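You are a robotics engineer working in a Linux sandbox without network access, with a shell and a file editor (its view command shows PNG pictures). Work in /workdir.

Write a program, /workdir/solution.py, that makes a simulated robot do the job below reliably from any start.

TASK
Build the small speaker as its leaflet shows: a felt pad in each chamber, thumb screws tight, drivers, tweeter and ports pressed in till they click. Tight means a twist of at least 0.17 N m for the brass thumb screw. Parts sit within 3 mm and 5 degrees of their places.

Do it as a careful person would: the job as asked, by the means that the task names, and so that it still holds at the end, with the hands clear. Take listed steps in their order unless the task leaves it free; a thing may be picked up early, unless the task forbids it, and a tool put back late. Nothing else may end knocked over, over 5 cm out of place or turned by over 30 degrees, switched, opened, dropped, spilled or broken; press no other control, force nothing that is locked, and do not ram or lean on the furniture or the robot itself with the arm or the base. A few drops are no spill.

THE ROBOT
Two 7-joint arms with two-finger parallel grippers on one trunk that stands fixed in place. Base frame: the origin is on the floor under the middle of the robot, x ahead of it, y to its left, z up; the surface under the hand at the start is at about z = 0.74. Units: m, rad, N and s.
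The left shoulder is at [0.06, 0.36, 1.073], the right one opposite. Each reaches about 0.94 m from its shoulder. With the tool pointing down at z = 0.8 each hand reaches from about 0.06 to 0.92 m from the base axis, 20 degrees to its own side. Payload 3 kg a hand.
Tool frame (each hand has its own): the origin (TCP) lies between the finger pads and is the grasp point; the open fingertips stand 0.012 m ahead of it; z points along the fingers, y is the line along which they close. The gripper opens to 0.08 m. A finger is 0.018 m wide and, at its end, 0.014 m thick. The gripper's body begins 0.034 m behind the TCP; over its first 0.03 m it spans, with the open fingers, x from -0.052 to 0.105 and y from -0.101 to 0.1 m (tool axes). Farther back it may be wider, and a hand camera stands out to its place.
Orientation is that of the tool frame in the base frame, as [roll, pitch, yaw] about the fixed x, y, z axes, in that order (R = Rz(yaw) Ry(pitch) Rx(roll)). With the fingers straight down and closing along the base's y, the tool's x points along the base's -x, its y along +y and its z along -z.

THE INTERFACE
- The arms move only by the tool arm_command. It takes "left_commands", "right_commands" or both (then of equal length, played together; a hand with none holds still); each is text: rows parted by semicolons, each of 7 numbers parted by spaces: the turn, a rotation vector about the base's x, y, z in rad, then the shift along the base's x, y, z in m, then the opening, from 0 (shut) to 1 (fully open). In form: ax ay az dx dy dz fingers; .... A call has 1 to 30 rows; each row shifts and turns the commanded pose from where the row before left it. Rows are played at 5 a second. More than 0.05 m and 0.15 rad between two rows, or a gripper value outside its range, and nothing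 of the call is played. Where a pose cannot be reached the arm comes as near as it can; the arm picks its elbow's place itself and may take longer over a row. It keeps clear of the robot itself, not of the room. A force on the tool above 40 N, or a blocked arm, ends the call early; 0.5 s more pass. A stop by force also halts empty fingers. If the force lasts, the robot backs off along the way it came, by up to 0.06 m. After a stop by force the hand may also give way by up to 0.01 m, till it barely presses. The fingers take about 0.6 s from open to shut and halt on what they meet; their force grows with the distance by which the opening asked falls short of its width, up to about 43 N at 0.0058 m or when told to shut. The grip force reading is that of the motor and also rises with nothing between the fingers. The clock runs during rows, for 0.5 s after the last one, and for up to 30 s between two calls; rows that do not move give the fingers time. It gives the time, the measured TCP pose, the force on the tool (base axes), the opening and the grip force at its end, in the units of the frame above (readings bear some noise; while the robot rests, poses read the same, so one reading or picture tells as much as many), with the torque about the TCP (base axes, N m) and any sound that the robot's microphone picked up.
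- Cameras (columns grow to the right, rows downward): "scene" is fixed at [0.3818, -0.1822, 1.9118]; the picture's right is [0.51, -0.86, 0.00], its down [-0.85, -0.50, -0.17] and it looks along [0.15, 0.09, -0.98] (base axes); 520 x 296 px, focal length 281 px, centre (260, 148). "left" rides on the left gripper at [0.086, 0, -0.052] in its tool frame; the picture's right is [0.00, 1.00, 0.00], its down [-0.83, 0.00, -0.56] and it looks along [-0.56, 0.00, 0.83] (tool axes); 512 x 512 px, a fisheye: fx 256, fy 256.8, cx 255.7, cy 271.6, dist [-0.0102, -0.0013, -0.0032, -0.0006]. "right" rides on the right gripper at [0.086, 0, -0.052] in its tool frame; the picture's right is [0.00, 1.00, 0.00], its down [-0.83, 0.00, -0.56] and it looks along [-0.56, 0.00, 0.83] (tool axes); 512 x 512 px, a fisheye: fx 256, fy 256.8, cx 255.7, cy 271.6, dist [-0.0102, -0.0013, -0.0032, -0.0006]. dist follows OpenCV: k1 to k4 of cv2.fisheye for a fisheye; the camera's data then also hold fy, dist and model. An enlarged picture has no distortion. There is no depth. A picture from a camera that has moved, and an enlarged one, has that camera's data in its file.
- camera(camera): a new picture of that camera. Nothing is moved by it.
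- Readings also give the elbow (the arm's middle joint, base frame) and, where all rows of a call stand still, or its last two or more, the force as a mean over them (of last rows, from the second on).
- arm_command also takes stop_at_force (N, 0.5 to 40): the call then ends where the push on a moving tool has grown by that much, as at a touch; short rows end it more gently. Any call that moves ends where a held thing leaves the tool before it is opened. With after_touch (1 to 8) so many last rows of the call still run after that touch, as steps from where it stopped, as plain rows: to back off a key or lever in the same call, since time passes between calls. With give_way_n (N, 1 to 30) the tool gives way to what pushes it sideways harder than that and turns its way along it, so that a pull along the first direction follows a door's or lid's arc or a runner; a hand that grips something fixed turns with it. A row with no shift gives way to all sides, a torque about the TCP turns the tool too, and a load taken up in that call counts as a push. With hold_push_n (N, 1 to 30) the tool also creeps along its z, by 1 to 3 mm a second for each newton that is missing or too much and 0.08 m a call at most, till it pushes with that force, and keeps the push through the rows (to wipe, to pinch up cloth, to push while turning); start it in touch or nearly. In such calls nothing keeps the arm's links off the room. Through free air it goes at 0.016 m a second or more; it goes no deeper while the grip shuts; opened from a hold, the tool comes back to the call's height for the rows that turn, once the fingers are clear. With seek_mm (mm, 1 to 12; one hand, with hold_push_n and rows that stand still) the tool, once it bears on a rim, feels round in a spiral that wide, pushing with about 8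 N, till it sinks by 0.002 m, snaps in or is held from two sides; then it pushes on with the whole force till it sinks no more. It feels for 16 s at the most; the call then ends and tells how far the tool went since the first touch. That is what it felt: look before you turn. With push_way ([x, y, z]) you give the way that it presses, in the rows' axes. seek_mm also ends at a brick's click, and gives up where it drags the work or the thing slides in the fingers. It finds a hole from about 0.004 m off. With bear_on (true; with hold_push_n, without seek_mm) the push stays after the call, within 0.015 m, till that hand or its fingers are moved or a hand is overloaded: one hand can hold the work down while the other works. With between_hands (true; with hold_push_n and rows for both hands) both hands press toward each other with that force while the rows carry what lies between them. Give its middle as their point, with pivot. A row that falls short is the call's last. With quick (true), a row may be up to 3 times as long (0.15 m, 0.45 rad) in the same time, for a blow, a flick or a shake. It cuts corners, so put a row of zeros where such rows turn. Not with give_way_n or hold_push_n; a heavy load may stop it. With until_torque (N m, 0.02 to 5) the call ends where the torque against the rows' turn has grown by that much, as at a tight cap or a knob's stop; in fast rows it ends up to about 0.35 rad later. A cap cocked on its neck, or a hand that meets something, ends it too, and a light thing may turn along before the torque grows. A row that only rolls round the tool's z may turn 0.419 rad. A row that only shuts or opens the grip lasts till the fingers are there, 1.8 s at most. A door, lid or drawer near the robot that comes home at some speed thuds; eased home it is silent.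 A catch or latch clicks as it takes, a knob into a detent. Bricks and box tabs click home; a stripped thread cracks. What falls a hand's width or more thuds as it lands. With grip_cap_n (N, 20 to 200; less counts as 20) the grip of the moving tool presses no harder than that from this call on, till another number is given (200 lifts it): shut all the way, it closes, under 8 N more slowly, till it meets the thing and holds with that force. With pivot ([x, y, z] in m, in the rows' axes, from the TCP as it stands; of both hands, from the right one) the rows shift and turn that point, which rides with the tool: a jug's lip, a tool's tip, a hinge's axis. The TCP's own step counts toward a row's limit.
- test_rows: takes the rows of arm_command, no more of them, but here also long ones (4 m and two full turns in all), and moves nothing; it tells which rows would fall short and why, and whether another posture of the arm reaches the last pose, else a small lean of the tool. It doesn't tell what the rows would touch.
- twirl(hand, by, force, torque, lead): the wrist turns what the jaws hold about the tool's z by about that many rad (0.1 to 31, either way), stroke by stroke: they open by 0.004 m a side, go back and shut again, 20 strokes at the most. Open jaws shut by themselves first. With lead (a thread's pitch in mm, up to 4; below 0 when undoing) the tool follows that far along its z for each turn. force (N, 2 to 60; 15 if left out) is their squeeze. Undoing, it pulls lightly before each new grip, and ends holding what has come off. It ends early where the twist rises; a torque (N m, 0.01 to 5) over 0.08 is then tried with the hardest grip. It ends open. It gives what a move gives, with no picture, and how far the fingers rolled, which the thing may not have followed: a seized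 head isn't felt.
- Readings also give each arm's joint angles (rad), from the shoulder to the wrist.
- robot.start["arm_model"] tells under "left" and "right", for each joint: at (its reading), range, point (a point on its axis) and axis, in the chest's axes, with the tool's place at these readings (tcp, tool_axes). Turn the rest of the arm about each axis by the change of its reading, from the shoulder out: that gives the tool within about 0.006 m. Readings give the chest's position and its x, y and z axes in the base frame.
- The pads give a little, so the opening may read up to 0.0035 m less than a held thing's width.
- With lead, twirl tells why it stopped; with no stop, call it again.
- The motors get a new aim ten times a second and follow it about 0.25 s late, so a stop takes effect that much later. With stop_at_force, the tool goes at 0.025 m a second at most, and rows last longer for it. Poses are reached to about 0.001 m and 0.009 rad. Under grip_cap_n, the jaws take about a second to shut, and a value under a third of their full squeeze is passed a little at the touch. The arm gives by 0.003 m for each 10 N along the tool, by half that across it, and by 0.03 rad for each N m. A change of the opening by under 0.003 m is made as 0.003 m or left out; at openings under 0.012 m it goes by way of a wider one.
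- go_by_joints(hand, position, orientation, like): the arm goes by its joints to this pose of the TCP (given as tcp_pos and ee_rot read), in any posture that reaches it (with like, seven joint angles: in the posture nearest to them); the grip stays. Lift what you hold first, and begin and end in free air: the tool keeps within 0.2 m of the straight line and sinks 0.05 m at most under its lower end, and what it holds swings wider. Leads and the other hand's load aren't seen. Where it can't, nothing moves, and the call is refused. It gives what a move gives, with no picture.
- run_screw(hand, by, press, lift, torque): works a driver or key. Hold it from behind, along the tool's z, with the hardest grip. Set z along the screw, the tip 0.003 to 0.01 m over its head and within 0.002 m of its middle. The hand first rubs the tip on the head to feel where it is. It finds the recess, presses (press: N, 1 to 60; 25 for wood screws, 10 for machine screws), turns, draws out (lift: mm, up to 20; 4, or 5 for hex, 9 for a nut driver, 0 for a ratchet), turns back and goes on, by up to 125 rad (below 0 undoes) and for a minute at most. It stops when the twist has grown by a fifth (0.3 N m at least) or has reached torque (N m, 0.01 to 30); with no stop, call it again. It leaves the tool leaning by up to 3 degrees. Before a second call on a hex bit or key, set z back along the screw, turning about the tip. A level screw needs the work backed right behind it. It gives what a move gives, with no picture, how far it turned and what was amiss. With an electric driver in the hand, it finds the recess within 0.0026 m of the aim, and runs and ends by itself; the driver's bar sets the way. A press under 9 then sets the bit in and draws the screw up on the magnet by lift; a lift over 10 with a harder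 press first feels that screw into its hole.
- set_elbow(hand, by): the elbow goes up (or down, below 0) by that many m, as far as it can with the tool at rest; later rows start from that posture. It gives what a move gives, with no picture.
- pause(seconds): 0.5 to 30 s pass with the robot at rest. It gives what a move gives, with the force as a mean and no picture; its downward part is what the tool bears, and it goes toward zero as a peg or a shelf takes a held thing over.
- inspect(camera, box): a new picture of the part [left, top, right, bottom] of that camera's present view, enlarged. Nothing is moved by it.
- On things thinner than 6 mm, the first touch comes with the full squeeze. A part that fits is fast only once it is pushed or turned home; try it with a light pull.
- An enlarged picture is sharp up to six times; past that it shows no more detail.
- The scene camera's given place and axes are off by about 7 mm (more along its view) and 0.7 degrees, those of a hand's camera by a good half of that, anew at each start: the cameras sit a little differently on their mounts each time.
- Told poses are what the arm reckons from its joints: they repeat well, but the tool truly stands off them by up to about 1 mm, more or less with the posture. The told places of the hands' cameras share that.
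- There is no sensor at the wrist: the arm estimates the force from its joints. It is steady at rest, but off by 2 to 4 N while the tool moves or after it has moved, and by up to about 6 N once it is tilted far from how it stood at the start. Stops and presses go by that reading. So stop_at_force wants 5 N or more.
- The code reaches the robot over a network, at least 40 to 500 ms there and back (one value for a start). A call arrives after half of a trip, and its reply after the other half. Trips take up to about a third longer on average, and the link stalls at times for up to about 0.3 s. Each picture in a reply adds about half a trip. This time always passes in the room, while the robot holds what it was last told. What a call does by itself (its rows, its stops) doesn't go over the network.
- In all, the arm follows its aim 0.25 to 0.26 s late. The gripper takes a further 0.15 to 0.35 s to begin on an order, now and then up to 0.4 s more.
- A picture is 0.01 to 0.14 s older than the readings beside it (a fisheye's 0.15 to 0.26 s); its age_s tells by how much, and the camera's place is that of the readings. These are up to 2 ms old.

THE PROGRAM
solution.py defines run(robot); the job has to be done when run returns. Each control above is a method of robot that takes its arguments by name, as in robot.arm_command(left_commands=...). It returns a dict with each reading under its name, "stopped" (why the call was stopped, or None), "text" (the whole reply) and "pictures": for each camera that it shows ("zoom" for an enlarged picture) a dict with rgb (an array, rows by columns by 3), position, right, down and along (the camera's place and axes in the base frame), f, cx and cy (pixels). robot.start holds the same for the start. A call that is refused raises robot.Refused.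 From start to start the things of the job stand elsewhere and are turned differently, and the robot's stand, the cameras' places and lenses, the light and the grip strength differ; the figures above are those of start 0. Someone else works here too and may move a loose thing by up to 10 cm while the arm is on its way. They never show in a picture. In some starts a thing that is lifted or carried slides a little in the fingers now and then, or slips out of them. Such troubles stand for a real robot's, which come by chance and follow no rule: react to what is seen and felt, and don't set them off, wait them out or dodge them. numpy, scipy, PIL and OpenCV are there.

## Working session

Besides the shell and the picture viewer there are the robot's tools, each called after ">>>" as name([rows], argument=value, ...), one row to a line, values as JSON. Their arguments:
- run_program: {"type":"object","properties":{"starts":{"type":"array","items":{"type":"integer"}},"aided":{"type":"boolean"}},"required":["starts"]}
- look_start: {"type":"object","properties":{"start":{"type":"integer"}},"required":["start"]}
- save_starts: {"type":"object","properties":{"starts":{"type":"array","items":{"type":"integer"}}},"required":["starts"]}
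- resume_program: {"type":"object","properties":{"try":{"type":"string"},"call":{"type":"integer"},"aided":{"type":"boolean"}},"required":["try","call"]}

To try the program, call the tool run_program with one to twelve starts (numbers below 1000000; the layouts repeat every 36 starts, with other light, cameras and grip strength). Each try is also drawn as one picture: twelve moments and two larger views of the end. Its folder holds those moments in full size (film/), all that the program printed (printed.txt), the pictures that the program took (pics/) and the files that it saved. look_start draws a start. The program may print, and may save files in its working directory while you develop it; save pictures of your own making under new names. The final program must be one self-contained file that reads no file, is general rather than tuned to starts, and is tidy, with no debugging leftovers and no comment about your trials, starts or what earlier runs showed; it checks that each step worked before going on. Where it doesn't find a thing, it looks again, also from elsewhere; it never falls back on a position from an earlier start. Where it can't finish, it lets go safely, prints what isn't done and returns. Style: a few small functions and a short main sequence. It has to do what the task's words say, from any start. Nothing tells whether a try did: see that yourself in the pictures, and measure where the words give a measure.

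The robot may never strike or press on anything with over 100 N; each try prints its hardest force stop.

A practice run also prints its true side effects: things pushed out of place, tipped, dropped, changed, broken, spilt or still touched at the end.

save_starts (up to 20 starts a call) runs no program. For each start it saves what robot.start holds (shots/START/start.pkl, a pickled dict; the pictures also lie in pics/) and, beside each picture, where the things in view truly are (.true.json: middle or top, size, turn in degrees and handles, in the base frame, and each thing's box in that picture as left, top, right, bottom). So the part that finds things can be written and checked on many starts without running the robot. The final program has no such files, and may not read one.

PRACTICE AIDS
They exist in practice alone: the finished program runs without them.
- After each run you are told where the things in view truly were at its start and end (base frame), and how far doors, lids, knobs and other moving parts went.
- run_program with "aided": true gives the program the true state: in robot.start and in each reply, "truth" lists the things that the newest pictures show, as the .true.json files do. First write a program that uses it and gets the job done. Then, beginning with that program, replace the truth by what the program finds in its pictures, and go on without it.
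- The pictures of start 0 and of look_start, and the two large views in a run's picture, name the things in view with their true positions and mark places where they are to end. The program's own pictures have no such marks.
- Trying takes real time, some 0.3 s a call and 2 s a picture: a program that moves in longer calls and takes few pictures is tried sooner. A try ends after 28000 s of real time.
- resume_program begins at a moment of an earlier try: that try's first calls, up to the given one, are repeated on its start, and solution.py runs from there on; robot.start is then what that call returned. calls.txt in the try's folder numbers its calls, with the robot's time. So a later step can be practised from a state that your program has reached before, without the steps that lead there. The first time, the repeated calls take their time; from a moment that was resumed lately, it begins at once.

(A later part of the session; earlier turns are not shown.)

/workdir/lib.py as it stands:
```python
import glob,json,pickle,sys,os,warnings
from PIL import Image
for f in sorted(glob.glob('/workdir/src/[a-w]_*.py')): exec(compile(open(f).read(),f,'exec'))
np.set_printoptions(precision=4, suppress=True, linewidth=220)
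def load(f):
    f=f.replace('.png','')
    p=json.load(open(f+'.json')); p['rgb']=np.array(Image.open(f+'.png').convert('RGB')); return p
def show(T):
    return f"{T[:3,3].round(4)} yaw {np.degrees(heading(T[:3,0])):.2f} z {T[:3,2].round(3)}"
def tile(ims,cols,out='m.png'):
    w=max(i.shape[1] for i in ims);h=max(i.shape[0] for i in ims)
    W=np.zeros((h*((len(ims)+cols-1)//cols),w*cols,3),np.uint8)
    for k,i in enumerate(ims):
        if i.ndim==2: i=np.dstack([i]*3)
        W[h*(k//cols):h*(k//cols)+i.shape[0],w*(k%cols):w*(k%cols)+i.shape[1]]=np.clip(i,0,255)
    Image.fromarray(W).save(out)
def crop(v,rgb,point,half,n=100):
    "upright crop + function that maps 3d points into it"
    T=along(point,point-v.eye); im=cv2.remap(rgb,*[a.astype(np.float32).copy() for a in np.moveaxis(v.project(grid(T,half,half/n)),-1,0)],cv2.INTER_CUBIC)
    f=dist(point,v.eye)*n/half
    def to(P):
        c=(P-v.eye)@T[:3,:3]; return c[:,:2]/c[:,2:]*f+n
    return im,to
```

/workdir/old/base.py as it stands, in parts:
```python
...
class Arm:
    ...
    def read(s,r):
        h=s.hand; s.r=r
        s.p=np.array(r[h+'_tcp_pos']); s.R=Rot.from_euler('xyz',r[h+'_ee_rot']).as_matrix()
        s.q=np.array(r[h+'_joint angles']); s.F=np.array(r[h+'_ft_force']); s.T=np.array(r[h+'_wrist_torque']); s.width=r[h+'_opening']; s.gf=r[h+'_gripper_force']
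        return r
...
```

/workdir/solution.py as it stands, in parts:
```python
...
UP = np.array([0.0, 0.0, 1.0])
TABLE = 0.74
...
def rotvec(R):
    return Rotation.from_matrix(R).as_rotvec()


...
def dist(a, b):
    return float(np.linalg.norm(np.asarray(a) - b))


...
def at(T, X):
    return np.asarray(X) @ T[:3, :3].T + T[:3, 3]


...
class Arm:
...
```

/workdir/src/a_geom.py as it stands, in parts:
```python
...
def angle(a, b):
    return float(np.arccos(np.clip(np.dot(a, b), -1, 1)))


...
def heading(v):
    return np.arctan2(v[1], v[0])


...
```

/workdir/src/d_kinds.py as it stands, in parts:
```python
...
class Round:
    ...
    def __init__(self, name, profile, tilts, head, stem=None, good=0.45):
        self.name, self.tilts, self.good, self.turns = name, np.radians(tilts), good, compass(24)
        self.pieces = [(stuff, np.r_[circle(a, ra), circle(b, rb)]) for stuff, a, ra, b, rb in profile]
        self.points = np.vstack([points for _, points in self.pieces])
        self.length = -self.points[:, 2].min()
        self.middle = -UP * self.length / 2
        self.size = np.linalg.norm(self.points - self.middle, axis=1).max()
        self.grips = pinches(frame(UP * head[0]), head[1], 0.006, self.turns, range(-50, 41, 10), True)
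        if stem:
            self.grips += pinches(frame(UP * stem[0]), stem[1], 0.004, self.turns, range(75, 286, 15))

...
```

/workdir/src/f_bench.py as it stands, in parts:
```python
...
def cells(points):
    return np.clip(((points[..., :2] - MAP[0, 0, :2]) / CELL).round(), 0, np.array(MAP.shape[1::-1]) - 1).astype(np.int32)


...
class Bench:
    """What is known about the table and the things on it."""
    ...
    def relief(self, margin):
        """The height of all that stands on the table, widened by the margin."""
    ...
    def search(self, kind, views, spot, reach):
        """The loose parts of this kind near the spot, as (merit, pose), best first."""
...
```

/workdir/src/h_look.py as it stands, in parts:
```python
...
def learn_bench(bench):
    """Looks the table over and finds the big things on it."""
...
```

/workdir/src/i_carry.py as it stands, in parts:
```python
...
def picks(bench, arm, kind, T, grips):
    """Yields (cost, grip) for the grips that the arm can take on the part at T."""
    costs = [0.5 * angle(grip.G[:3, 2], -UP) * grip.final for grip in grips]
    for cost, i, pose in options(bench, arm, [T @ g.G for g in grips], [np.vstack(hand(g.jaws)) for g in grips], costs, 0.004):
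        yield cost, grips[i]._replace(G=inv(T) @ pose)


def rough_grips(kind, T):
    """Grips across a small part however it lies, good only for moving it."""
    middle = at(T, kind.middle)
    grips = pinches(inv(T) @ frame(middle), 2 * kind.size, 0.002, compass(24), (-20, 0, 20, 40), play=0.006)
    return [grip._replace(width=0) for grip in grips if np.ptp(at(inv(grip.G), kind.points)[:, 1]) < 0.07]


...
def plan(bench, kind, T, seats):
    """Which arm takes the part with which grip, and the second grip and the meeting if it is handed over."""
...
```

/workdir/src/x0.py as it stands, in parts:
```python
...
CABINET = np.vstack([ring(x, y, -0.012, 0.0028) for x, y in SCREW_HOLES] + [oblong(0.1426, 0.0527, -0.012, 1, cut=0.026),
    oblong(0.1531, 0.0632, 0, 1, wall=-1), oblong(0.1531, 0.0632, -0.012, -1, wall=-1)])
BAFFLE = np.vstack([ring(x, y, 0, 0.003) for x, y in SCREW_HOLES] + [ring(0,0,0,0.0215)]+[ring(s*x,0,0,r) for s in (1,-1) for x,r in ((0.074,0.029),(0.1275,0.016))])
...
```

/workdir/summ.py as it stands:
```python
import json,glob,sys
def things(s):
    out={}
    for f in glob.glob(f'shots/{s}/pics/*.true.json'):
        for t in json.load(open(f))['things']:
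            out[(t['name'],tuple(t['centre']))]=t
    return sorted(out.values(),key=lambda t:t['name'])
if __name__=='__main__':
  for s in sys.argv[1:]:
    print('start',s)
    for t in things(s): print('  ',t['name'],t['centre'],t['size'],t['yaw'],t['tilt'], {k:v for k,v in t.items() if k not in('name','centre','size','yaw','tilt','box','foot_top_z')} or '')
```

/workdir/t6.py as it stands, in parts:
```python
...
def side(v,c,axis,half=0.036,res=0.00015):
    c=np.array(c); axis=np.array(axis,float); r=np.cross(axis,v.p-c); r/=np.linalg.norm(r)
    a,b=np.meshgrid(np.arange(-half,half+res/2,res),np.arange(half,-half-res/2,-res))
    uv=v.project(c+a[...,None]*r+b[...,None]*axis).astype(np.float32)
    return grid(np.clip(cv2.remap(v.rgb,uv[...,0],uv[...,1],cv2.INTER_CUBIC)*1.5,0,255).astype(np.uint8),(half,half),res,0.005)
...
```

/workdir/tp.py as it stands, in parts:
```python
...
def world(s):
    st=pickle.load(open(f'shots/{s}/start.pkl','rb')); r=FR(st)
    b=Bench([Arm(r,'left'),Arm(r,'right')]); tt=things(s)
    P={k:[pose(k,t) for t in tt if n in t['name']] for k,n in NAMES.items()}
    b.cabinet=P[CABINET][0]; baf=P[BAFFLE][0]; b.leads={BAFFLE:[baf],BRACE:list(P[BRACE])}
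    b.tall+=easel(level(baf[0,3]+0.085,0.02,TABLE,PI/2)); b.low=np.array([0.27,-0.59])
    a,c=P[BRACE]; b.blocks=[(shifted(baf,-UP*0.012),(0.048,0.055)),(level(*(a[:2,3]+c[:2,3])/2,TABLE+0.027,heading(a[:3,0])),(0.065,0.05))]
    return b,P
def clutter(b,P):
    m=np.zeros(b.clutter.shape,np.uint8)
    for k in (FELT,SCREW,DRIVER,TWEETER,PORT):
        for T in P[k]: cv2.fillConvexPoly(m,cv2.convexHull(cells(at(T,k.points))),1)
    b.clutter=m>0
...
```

```bash
cd /workdir && sed -i 's/range(75, 286, 15))/range(150, 301, 15))/' src/d_kinds.py && (timeout 570 python3 tp.py 0 1 2 3 4 5 6 7 8 > o1.txt & timeout 570 python3 tp.py 9 10 11 12 13 14 15 16 17 > o2.txt; wait; cat o1.txt o2.txt)
```

```text
0 9s br:l0/0+0 br:l0/0+0 fe:l0/0+72 fe:l0/0+72 fe:l30/30+75 ba:r10/10+0 th:r0>45@0.87/0+0 th:r0 RELAY th:r0>45@0.87/0+0 th:r0 RELAY dr:r0/0+1 dr:r0/0+1 tw:r20/20+4 po:r8>38@0.86/0+13 po:r22>53@0.89/0+13
1 6s br:l0/0+0 br:l0/0+0 fe:l0/0+72 fe:l0/0+69 fe:l10/10+71 ba:l20/20+0 th:r0>45@0.87/0+0 th:r0>45@0.87/0+0 th:r0>45@0.87/0+0 th:r0>45@0.87/0+0 dr:l0/0+1 dr:r0/0+1 tw:r0/0+1 po:r33 RELAY po:r7>45@0.88/0+21
2 10s br:l0/0+0 br:l0/0+0 fe:l0/0+72 fe:l0/0+69 fe:l10/10+71 ba:l0/0+0 th:r0 RELAY th:r0>45@0.87/0+0 th:r0>45@0.87/0+0 th:r0>45@0.87/0+0 dr:r0/0+1 dr:r0/0+1 tw:r0/0+1 po:r33 RELAY po:r7>45@0.88/0+21
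3 10s br:l0/0+0 br:l0/0+0 fe:l0/0+72 fe:l0/0+72 fe:l10/10+73 ba:l0/0+0 th:r0>45@0.87/0+0 th:r0>45@0.87/0+0 th:r0>45@0.87/0+0 th:r15>52@0.88/0+0 dr:l0/0+1 dr:r0/0+1 tw:r0/0+1 po:r22>53@0.89/0+21 po:FAIL
4 7s br:l0/0+0 br:l0/0+0 fe:l0/0+72 fe:l20/20+74 fe:l0/0+72 ba:l0/0+0 th:r0>45@0.87/0+0 th:r0>45@0.87/0+0 th:l0>45@0.87/0+0 th:r0>45@0.87/0+0 dr:r0/0+1 dr:r0/0+1 tw:r0/0+1 po:r7>45@0.88/0+13 po:r20 RELAY
5 6s br:l0/0+0 br:l0/0+0 fe:l0/0+72 fe:l0/0+69 fe:l0/0+69 ba:l0/0+0 th:FAIL th:r0>45@0.87/0+0 th:r0>45@0.87/0+0 th:FAIL dr:r0/0+1 dr:r0/0+1 tw:r0/0+1 po:r7>45@0.88/0+21 po:r8>38@0.86/0+13
6 6s br:l0/0+0 br:l0/0+0 fe:l10/10+72 fe:l0/0+69 fe:l0/0+69 ba:l0/0+0 th:r0 RELAY th:l0>45@0.87/0+0 th:r40 RELAY th:r0>45@0.87/0+0 dr:r0/0+1 dr:r0/0+1 tw:r0/0+1 po:r20 RELAY po:r7>45@0.88/0+21
7 14s br:l0/0+0 br:l0/0+0 fe:l20/20+74 fe:l0/0+69 fe:l0/0+69 ba:l0/0+0 th:r0>45@0.87/0+0 th:r2/0+0 th:r0>45@0.87/0+0 th:r0 RELAY dr:r0/0+1 dr:r10/10+2 tw:l0/0+1 po:r0 RELAY po:r8>38@0.86/0+21
8 8s br:l0/0+0 br:l0/0+0 fe:l0/0+72 fe:l0/0+69 fe:l10/10+71 ba:r0/0+0 th:r15 RELAY th:FAIL th:r0>45@0.87/0+0 th:r0>45@0.87/0+0 dr:l0/0+1 dr:r0/0+1 tw:r0/0+1 po:r7>45@0.88/0+21 po:r23>40@0.87/20+16
9 10s br:l0/0+0 br:l0/0+0 fe:l0/0+72 fe:l0/0+69 fe:l20/20+73 ba:l0/0+0 th:r30 RELAY th:r20 RELAY th:r0>45@0.87/0+0 th:r0>45@0.87/0+0 dr:r10/10+2 dr:r20/20+2 tw:r0/0+1 po:r7>45@0.88/0+21 po:r7>45@0.88/0+13
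10 10s br:l0/0+0 br:l0/0+0 fe:FAIL fe:FAIL fe:l0/0+69 ba:r0/0+0 th:r0>45@0.87/0+0 th:r0 RELAY th:r0>45@0.87/0+0 th:r0>45@0.87/0+0 dr:r0/0+1 dr:r0/0+1 tw:r0/0+1 po:r33 RELAY po:r8>38@0.86/0+21
11 12s br:l0/0+0 br:l0/0+0 fe:l0/0+72 fe:l0/0+69 fe:l0/0+69 ba:l0/0+0 th:r0>45@0.87/0+0 th:r0>45@0.87/0+0 th:r0>45@0.87/0+0 th:r0>45@0.87/0+0 dr:r0/0+1 dr:r0/0+1 tw:r0/0+1 po:r23>40@0.87/20+24 po:FAIL
12 12s br:l0/0+0 br:l0/0+0 fe:l0/0+72 fe:l0/0+72 fe:l0/0+72 ba:l0/0+0 th:r0>45@0.87/0+0 th:r0>45@0.87/0+0 th:r0 RELAY th:r0>45@0.87/0+0 dr:l0/0+1 dr:l0/0+1 tw:r10/10+2 po:FAIL po:r7>45@0.88/0+13
13 12s br:l0/0+0 br:l0/0+0 fe:l10/10+73 fe:l0/0+69 fe:l0/0+69 ba:r0/0+0 th:r0 RELAY th:r20 RELAY th:r0>45@0.87/0+0 th:l0>45@0.87/0+0 dr:r0/0+1 dr:r0/0+1 tw:r0/0+1 po:r43 RELAY po:r23>40@0.87/20+16
14 7s br:l0/0+0 br:l0/0+0 fe:l0/0+72 fe:l0/0+69 fe:l0/0+69 ba:l0/0+0 th:r0 RELAY th:r0>45@0.87/0+0 th:r20 RELAY th:r30 RELAY dr:l0/0+1 dr:r0/0+1 tw:r0/0+1 po:r7>45@0.88/0+13 po:r7>45@0.88/0+13
15 10s br:l0/0+0 br:l0/0+0 fe:l0/0+72 fe:l0/0+72 fe:l0/0+72 ba:l0/0+0 th:r0>45@0.87/0+0 th:r40 RELAY th:FAIL th:l0>45@0.87/0+0 dr:l0/0+1 dr:r0/0+1 tw:r0/0+1 po:r22>53@0.89/0+13 po:r7>45@0.88/0+13
16 7s br:l0/0+0 br:l0/0+0 fe:l0/0+72 fe:l0/0+69 fe:l0/0+69 ba:r0/0+0 th:r0>45@0.87/0+0 th:r0>45@0.87/0+0 th:r0>45@0.87/0+0 th:r0>45@0.87/0+0 dr:r0/0+1 dr:r0/0+1 tw:l10/10+2 po:r7>45@0.88/0+13 po:r0 RELAY
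17 10s br:l0/0+0 br:l0/0+0 fe:l0/0+72 fe:l10/10+73 fe:l0/0+72 ba:l0/0+0 th:r0 RELAY th:r0 RELAY th:r0>45@0.87/0+0 th:r15>52@0.88/0+0 dr:r0/0+1 dr:r0/0+1 tw:r0/0+1 po:r20 RELAY po:r7>45@0.88/0+13
```

```bash
cd /workdir && cat > tq.py <<'EOF'
from tp import *
ims=[]
for s in map(int,sys.argv[1:]):
    b,P=world(s); clutter(b,P)
    b.leads={}; R=b.relief(0); im=np.dstack([np.clip((R-0.73)*1500,0,255)]*3).astype(np.uint8).copy()
    for kind,seats,fin in LEAFLET_STEPS:
        seats=list(seats); k=0
        while P[kind]:
            T=P[kind].pop(0); clutter(b,P)
            if kind in (SCREW,PORT,FELT):
              try: arm,g,ps=plan(b,kind,T,seats); st='ok' if ps or g.final else 'relay'
              except Mishap: st='fail'
              if st!='ok':
                c=cells(T[:3,3]); d=cells(at(T,-UP*0.06)); cv2.arrowedLine(im,tuple(c.tolist()),tuple(d.tolist()),(255,0,0) if st=='fail' else (255,255,0),2)
                n={a.side[0]:[len(list(islice(picks(b,a,kind,T,G),3))) for G in ([g for g in kind.grips if not g.final and angle(g.G[:3,2],-UP)>1.1],rough_grips(kind,T))] for a in b.arms}
                print(s,kind.name,st,T[:2,3].round(2),int(np.degrees(heading(-T[:3,2]))),n)
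            b.fitted.append((kind,seats.pop(0)))
        b.closed|=kind is BAFFLE
    cv2.putText(im,str(s),(10,700),0,1,(255,255,255)); ims.append(cv2.resize(im[50:720,50:480],None,fx=0.7,fy=0.7))
tile(ims,5)
EOF
python3 tq.py 0 2 3 5 6 8 9 10 13 14
```

```text
0 thumb screw relay [ 0.56 -0.21] 0 {'l': [0, 1], 'r': [0, 3]}
0 thumb screw relay [ 0.47 -0.34] 53 {'l': [0, 3], 'r': [0, 3]}
2 thumb screw relay [ 0.54 -0.15] 96 {'l': [0, 3], 'r': [0, 3]}
2 port relay [ 0.81 -0.24] 3 {'l': [0, 0], 'r': [0, 3]}
3 port fail [ 0.84 -0.22] 2 {'l': [0, 0], 'r': [0, 0]}
5 thumb screw fail [ 0.83 -0.23] 17 {'l': [0, 0], 'r': [0, 0]}
5 thumb screw fail [ 0.78 -0.12] -63 {'l': [0, 0], 'r': [0, 0]}
6 thumb screw relay [ 0.66 -0.06] 155 {'l': [0, 3], 'r': [0, 3]}
6 thumb screw relay [ 0.46 -0.18] -13 {'l': [0, 3], 'r': [0, 3]}
6 port relay [ 0.82 -0.23] -2 {'l': [0, 0], 'r': [0, 3]}
8 thumb screw relay [ 0.87 -0.32] -31 {'l': [0, 0], 'r': [1, 3]}
8 thumb screw fail [ 0.49 -0.02] 40 {'l': [0, 0], 'r': [0, 0]}
9 thumb screw relay [ 0.88 -0.36] -58 {'l': [0, 0], 'r': [0, 3]}
9 thumb screw relay [ 0.83 -0.14] 77 {'l': [0, 0], 'r': [0, 3]}
10 felt pad fail [0.91 0.22] -180 {'l': [0, 0], 'r': [0, 0]}
10 thumb screw relay [ 0.53 -0.46] 77 {'l': [0, 0], 'r': [0, 3]}
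10 port relay [ 0.64 -0.5 ] -36 {'l': [0, 0], 'r': [0, 3]}
13 thumb screw relay [ 0.67 -0.47] 28 {'l': [0, 0], 'r': [0, 3]}
13 thumb screw relay [ 0.63 -0.24] 48 {'l': [0, 0], 'r': [0, 3]}
13 port relay [ 0.84 -0.29] 37 {'l': [0, 0], 'r': [0, 3]}
14 thumb screw relay [ 0.58 -0.16] -177 {'l': [0, 0], 'r': [0, 3]}
14 thumb screw relay [ 0.85 -0.2 ] -117 {'l': [0, 0], 'r': [0, 1]}
14 thumb screw relay [ 0.78 -0.14] -27 {'l': [0, 0], 'r': [0, 3]}
```

View /workdir/m.png

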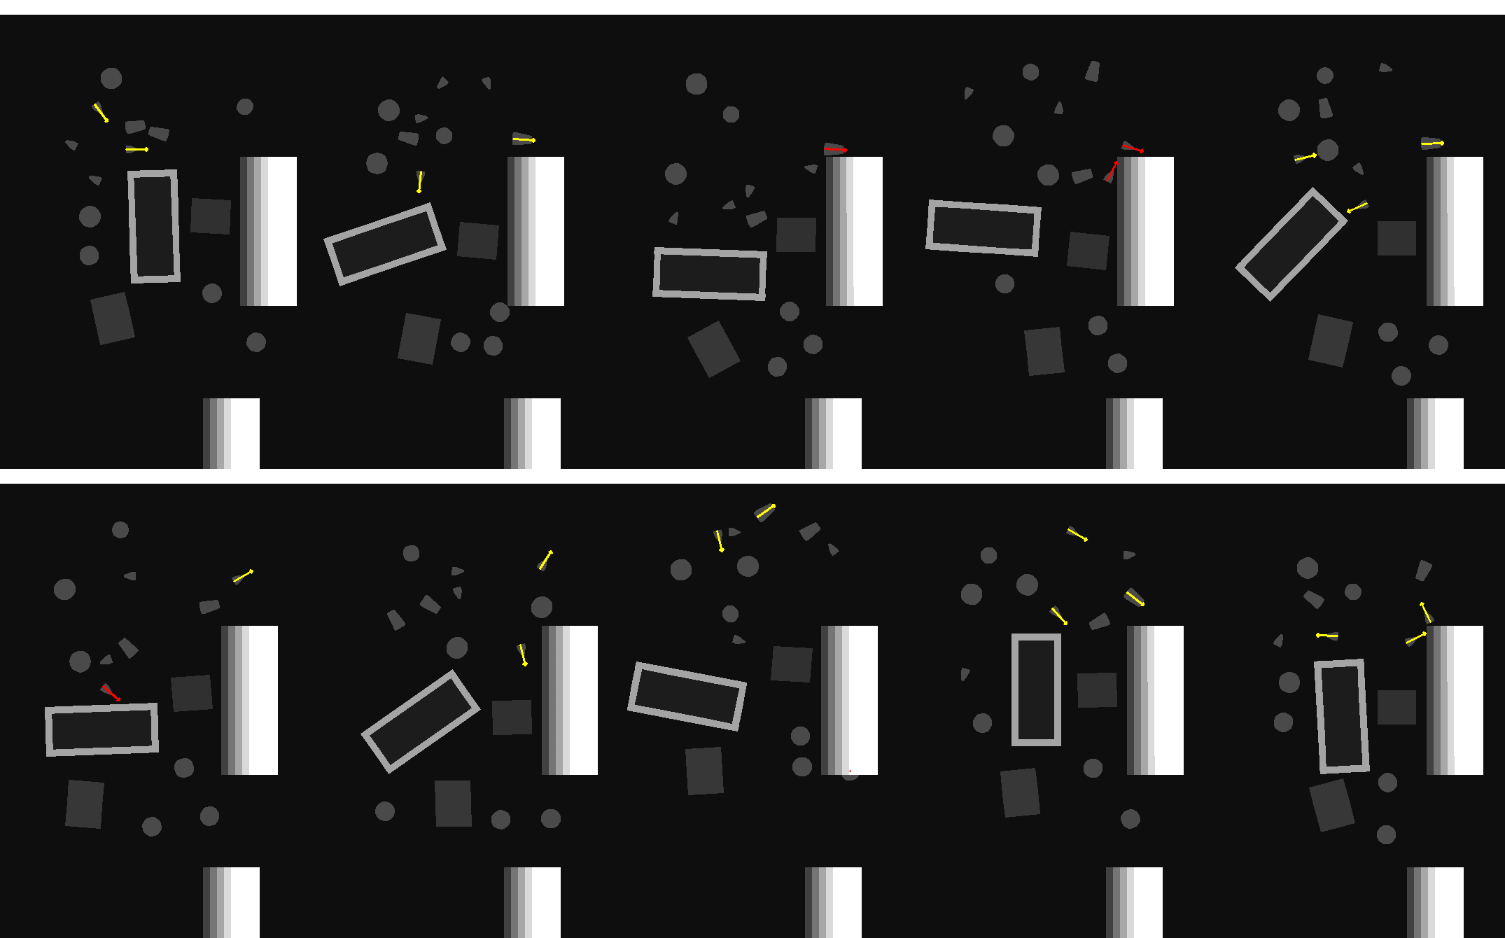

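```bash
cd /workdir && git init -q 2>/dev/null; mv src/x0.py old/; cat > src/z_dev.py <<'EOF'


# ======== dev only
import pickle, functools, traceback
np.set_printoptions(precision=4, suppress=True, linewidth=220)
LOG = open('log.txt', 'w')
def log(*a):
    print(*a, file=LOG, flush=True)
SPY = None
TN = {'felt pad': 'felt', 'thumb screw': 'brass thumb screw', 'driver': 'cone driver', 'tweeter': 'dome tweeter', 'port': 'port tube', 'brace': 'window brace', 'baffle': 'small baffle', 'cabinet': 'speaker cabinet'}
class Spy:
    def __init__(s, robot, n=0):
        s._r = robot; s.start = robot.start; s.Refused = robot.Refused; s.n = n; s.truth = robot.start.get('truth', []); s.all = {}
    def __getattr__(s, name):
        if name.startswith('_'): raise AttributeError(name)
        def f(**kw):
            s.n += 1
            opts = {k: v for k, v in kw.items() if not k.endswith('_commands') and k not in ('like', 'orientation', 'position', 'hand')}
            try: r = getattr(s._r, name)(**kw)
            except s.Refused as e:
                log(f'  #{s.n} {name} {opts} REFUSED {e}'); raise
            if name in ('camera', 'inspect'):
                s.truth = r.get('truth', [])
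                for t in s.truth: s.all[t['name'], tuple(t['centre'])] = t
                log(f'  #{s.n} {name} {kw["camera"]}'); return r
            extra = [l for l in r['text'].split('\n') if not l.startswith(('left_', 'right_', 'chest', 'time_s', 'left joints', 'right joints', 'stops so far'))]
            hs = [h for h in ('left', 'right') if kw.get('hand') == h or h + '_commands' in kw]
            extra = [l.split('; the commanded')[0].replace('the force on the tool changed by as much as was asked', 'TOUCH') for l in extra]
            rows = sum(v.count(';') + 1 for k, v in kw.items() if k.endswith('_commands'))
            st = ' '.join(f"{h[0].upper()} p{r[h+'_tcp_pos']} F{r[h+'_ft_force']} w{r[h+'_opening']} q7 {r[h+'_joint angles'][6]}" for h in hs if h + '_tcp_pos' in r)
            log(f"  #{s.n} {name[:5]}{rows or ''} t{r.get('time_s')} {st} {opts or ''} {extra or ''}".replace(', ', ','))
            return r
        return f
def show(T):
    return f"{T[:3,3].round(4)} yaw {np.degrees(heading(T[:3,0])):.1f} tilt {np.degrees(angle(T[:3,2],UP)):.0f}"
def vs(kind, T):
    c = at(T, kind.middle); tt = [t for t in SPY.truth if TN.get(kind.name, '?') in t['name'] and 'rack' not in t['name']]
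    if not tt: return ''
    t = min(tt, key=lambda t: dist(t['centre'], c))
    return f"[err {np.round((c - t['centre']) * 1000, 1)} true tilt {t['tilt']} yaw {t['yaw']}]"
def wrap_fn(owner, name, after=None, before=None):
    fn = owner[name] if isinstance(owner, dict) else getattr(owner, name)
    @functools.wraps(fn)
    def g(*a, **k):
        t0 = time.process_time()
        if before: log(f'> {name}', before(*a, **k))
        try: r = fn(*a, **k)
        except (Mishap, Missing) as e:
            if not getattr(e, 'told', 0): log(f'!! {name}: {e}'); e.told = 1
            raise
        if after: log(f'< {name} {time.process_time() - t0:.0f}s', after(r, *a, **k))
        return r
    owner.__setitem__(name, g) if isinstance(owner, dict) else setattr(owner, name, g)
KINDS = {k.name: k for k in (BRACE, FELT, BAFFLE, SCREW, DRIVER, TWEETER, PORT)}
def save_state(b, tag):
    d = dict(b.__dict__); d.pop('arms'); d['views'] = []
    d['leads'] = {k.name: v for k, v in b.leads.items()}; d['fitted'] = [(k.name, s) for k, s in b.fitted]
    pickle.dump(dict(bench=d, cams=[(a.camera.mount, a.camera.wood) for a in b.arms], start=FIRST, n=SPY.n, truth=list(SPY.all.values())), open(f'state_{tag}.pkl', 'wb'))
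def load_state(b, st):
    d = dict(st['bench']); d['leads'] = {KINDS[k]: v for k, v in d['leads'].items()}; d['fitted'] = [(KINDS[k], s) for k, s in d['fitted']]
    b.__dict__.update(d)
    for a, (m, w) in zip(b.arms, st['cams']): a.camera.mount, a.camera.wood = m, w
G = globals()
lean = lambda T: f"lean {np.degrees(angle(T[:3,2],-UP)):.0f} cam {np.degrees(heading(T[:3,0])):.0f}"
wrap_fn(G, 'calibrate', after=lambda r, b, a, *_: f"{a.side} {a.camera.mount} {show(b.cabinet)} {vs(CABINET, b.cabinet)}")
wrap_fn(G, 'best_found', before=lambda k, f, n=1: f"{k.name} {[(round(float(m), 2), show(T)) for m, T in f[:n + 1]]}")
wrap_fn(G, 'learn_bench', after=lambda r, b: f"low {b.low} blocks {[show(T) for T, _ in b.blocks]}")
wrap_fn(Bench, 'search', after=lambda r, b, k, *a: f"{k.name} " + ' | '.join(f"{m:.2f} {T[:3,3].round(3)} t{np.degrees(angle(T[:3,2],UP)):.0f}" for m, T in r[:6]))
wrap_fn(G, 'locate', after=lambda T, b, k: f"{show(T)} {vs(k, T)}")
wrap_fn(G, 'plan', after=lambda r, b, k, T, s: f"{r[0].side} final {r[1].final} w {r[1].width} {lean(T @ r[1].G)}" + (f" meet {r[2][1][:3,3].round(3)} giver {lean(r[2][1] @ r[1].G)} taker {lean(r[2][1] @ r[2][0].G)}" if r[2] else ''))
wrap_fn(G, 'fetch', before=lambda b, k, s: (save_state(b, SPY.n), f"===== {k.name} ({len(s)} to go) after call {SPY.n}")[1])
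wrap_fn(G, 'sight', after=lambda r, b, a: f"{r} {show(b.cabinet)} {vs(BAFFLE if b.closed else CABINET, b.cabinet)}")
wrap_fn(Arm, 'check_load', after=lambda r, a: f"held {a.held[:3,3].round(4)} z {a.held[:3,2].round(3)} {vs(a.load, a.T @ a.held)}")
wrap_fn(Arm, 'grasp', after=lambda r, a, k, T, g: f"held {a.held[:3,3].round(4)} z {a.held[:3,2].round(3)}")
for n in ('insert', 'hand_over', 'lay_down', 'free_hands', 'survey'): wrap_fn(G, n, before=lambda *a: '')
wrap_fn(G, 'finished', before=lambda b, k, s, f: s[:3, 3], after=lambda r, *a: r)
for cls in (Round, Plate):
    def logged(fit):
        def g(self, views, T, free, *a, **k):
            r = fit(self, views, T, free, *a, **k)
            who = traceback.extract_stack(limit=2)[0].name
            if who in ('pick', 'check_load', 'sight', 'hover'): log(f"  fit {who} {self.name} merit {r[1]:.2f} moved {np.round((r[0][:3,3] - T[:3,3]) * 1000, 1)} turned {np.degrees(rotvec(r[0][:3,:3] @ T[:3,:3].T)).round(1)} {vs(self, r[0])}")
            return r
        return g
    cls.fit = logged(cls.fit)
real_run = run
def run(robot):
    global SPY, FIRST
    SPY = Spy(robot); FIRST = robot.start
    try: dev_run(SPY)
    except Exception:
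        log(traceback.format_exc()); print(traceback.format_exc()[-600:])
dev_run = real_run
EOF
cat > src/zz_learn.py <<'EOF'
def dev_run(robot):
    bench = Bench([Arm(robot, 'left'), Arm(robot, 'right')])
    learn_bench(bench)
    for kind in (FELT, SCREW, DRIVER, TWEETER, PORT):
        bench.search(kind, bench.views, np.array([0.6, 0, TABLE]), 0.7)
    save_state(bench, 'learn')
EOF
cat > build.sh <<'EOF'
#!/bin/sh
# build.sh [dev [extra]]
cd /workdir
if [ "$1" = dev ]; then cat src/[a-w]_*.py src/z_dev.py ${2:+src/zz_$2.py} > solution.py; else cat src/[a-w]_*.py > solution.py; fi
python3 -c "import ast;ast.parse(open('solution.py').read())" && wc -l solution.py
EOF
chmod +x build.sh; ./build.sh dev learn
```

```text
1438 solution.py
```

>>> run_program(starts=[8], aided=true)

```text
start 8: the program ran to its end; ended at 77 s after 26 calls; force stops 0; side effects: none; picture: runs/013_start8/film.png
truly, at the start (base frame, m): small speaker cabinet middle [0.49, 0.104, 0.79], turned -2.0 degrees; window brace middle [0.415, 0.315, 0.787], turned -85.0 degrees; window brace middle [0.467, 0.319, 0.787], turned -85.0 degrees; felt pad middle [0.725, 0.213, 0.75], turned 117.0 degrees; felt pad middle [0.633, 0.381, 0.75], turned -107.0 degrees; felt pad middle [0.798, 0.351, 0.75], turned 86.0 degrees; small baffle middle [0.747, 0.0, 0.768], turned -95.0 degrees; brass thumb screw middle [0.882, -0.328, 0.751], turned -31.0 degrees; brass thumb screw middle [0.506, -0.009, 0.751], turned 40.0 degrees; brass thumb screw middle [0.57, -0.335, 0.751], turned -179.0 degrees; brass thumb screw middle [0.501, -0.093, 0.751], turned 159.0 degrees; cone driver middle [0.428, -0.091, 0.762], turned -90.0 degrees; cone driver middle [0.384, -0.297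, 0.762], turned -129.0 degrees; dome tweeter middle [0.543, -0.467, 0.753], turned -23.0 degrees; port tube middle [0.564, -0.131, 0.755], turned -133.0 degrees; port tube middle [0.798, -0.249, 0.754], turned -12.0 degrees
truly, at the end (base frame, m): small speaker cabinet middle [0.49, 0.104, 0.79], turned -2.0 degrees; window brace middle [0.415, 0.315, 0.787], turned -85.0 degrees; window brace middle [0.467, 0.319, 0.787], turned -85.0 degrees; felt pad middle [0.725, 0.213, 0.75], turned 117.0 degrees; felt pad middle [0.633, 0.381, 0.75], turned -107.0 degrees; felt pad middle [0.798, 0.351, 0.75], turned 86.0 degrees; small baffle middle [0.747, 0.0, 0.768], turned -95.0 degrees; brass thumb screw middle [0.882, -0.328, 0.751], turned -31.0 degrees; brass thumb screw middle [0.506, -0.009, 0.751], turned 40.0 degrees; brass thumb screw middle [0.57, -0.335, 0.751], turned -179.0 degrees; brass thumb screw middle [0.501, -0.093, 0.751], turned 159.0 degrees; cone driver middle [0.428, -0.091, 0.762], turned -90.0 degrees; cone driver middle [0.384, -0.297, 0.762], turned -129.0 degrees; dome tweeter middle [0.543, -0.467, 0.753], turned -23.0 degrees; port tube middle [0.564, -0.131, 0.755], turned -133.0 degrees; port tube middle [0.798, -0.249, 0.754], turned -12.0 degrees
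e "solution.py", line 1429, in run
    try: dev_run(SPY)
         ~~~~~~~^^^^^
  File "solution.py", line 1435, in dev_run
    learn_bench(bench)
    ~~~~~~~~~~~^^^^^^^
  File "solution.py", line 1386, in g
    try: r = fn(*a, **k)
             ~~^^^^^^^^^
  File "solution.py", line 982, in learn_bench
    calibrate(bench, arm, views)
    ~~~~~~~~~^^^^^^^^^^^^^^^^^^^
  File "solution.py", line 1386, in g
    try: r = fn(*a, **k)
             ~~^^^^^^^^^
  File "solution.py", line 965, in calibrate
    raise Mishap('the cabinet was not made out')
<run_path>.Mishap: the cabinet was not made out
```

```bash
cd /workdir; ls; wc -l src/*; ls runs | tail -5; cat runs/013_start8/log.txt | head -80; ls runs/013_start8 runs/013_start8/pics
```

```text
M.pkl
build.sh
dm.py
lib.py
m.png
m1.png
m2.png
m3.png
mont.py
o1.txt
o2.txt
old
pics
runs
shots
solution.py
src
start0
summ.py
summ2.py
t1.py
t10.py
t11.py
t12.py
t2.py
t3.py
t4.py
t5.py
t6.py
t7.py
t8.py
t9.py
tp.py
tq.py
  137 src/a_geom.py
   96 src/b_view.py
  140 src/c_fit.py
  152 src/d_kinds.py
  187 src/e_arm.py
  127 src/f_bench.py
   74 src/g_move.py
  116 src/h_look.py
  144 src/i_carry.py
  166 src/j_steps.py
   93 src/z_dev.py
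    6 src/zz_learn.py
 1438 total
009_start2
010_start2
011_start2
012_start2
013_start8
> survey 
  #1 arm_c14 t3.6 R p[0.3599,-0.4203,1.0798] F[0.8,-0.7,-0.5] w0.08 q7 -0.094  
  #2 arm_c14 t7.1 L p[0.4261,0.3595,1.0476] F[0.1,0.9,-0.5] w0.08 q7 0.023  
  #3 camera left
  #4 arm_c16 t11.5 L p[0.7262,0.3596,1.0478] F[0.0,-0.3,-0.3] w0.08 q7 -0.012  
  #5 camera left
  #6 arm_c15 t15.7 L p[0.7257,0.0996,1.0477] F[-0.2,0.2,-1.1] w0.08 q7 0.389  
  #7 camera left
  #8 arm_c16 t20.1 L p[0.426,0.0994,1.0474] F[0.0,0.1,0.3] w0.08 q7 0.574  
  #9 camera left
  #10 arm_c17 t24.7 L p[0.3598,0.4197,1.0808] F[0.0,-0.8,-0.2] w0.08 q7 0.003  
  #11 go_by t26.0 L p[0.3601,0.4198,1.0804] F[0.0,0.3,0.2] w0.08 q7 -0.187  
  #12 arm_c9 t28.4 R p[0.4263,-0.3605,1.0473] F[-0.3,-0.9,-0.5] w0.08 q7 0.026  
  #13 camera right
  #14 arm_c16 t32.8 R p[0.7261,-0.3604,1.0472] F[0.5,-0.2,1.1] w0.08 q7 -0.016  
  #15 camera right
  #16 arm_c15 t37.0 R p[0.7265,-0.1003,1.0476] F[-1.0,-0.6,-0.3] w0.08 q7 0.386  
  #17 camera right
  #18 arm_c16 t41.5 R p[0.4263,-0.1001,1.0479] F[0.3,-0.7,-0.4] w0.08 q7 0.576  
  #19 camera right
> best_found leaflet [(0.68, '[ 0.8372 -0.0418  0.74  ] yaw 89.9 tilt 0')]
  #20 arm_c15 t61.0 R p[0.4951,0.1205,0.9698] F[0.4,0.2,-0.7] w0.08 q7 -0.356  
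  #21 camera right
  #22 arm_c19 t66.0 R p[0.5046,0.0967,0.97] F[0.2,-1.2,0.1] w0.08 q7 1.312  
  #23 camera right
  #24 arm_c30 t73.2 R p[0.4862,0.0942,0.9701] F[-0.2,-0.6,0.2] w0.08 q7 -1.96  
  #25 arm_c12 t76.2 R p[0.4798,0.0933,0.97] F[0.0,-1.5,-0.8] w0.08 q7 -3.049  
  #26 camera right
!! calibrate: the cabinet was not made out
Traceback (most recent call last):
  File "solution.py", line 1429, in run
    try: dev_run(SPY)
         ~~~~~~~^^^^^
  File "solution.py", line 1435, in dev_run
    learn_bench(bench)
    ~~~~~~~~~~~^^^^^^^
  File "solution.py", line 1386, in g
    try: r = fn(*a, **k)
             ~~^^^^^^^^^
  File "solution.py", line 982, in learn_bench
    calibrate(bench, arm, views)
    ~~~~~~~~~^^^^^^^^^^^^^^^^^^^
  File "solution.py", line 1386, in g
    try: r = fn(*a, **k)
             ~~^^^^^^^^^
  File "solution.py", line 965, in calibrate
    raise Mishap('the cabinet was not made out')
<run_path>.Mishap: the cabinet was not made out

runs/013_start8:
calls.txt
film
film.png
log.txt
pics
printed.txt
solution.py

runs/013_start8/pics:
000_left.json
000_left.png
000_right.json
000_right.png
000_scene.json
000_scene.png
004_left.json
004_left.png
006_left.json
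006_left.png
009_left.json
009_left.png
011_left.json
011_left.png
016_right.json
016_right.png
019_right.json
019_right.png
021_right.json
021_right.png
024_right.json
024_right.png
027_right.json
027_right.png
030_right.json
030_right.png
034_right.json
034_right.png
```

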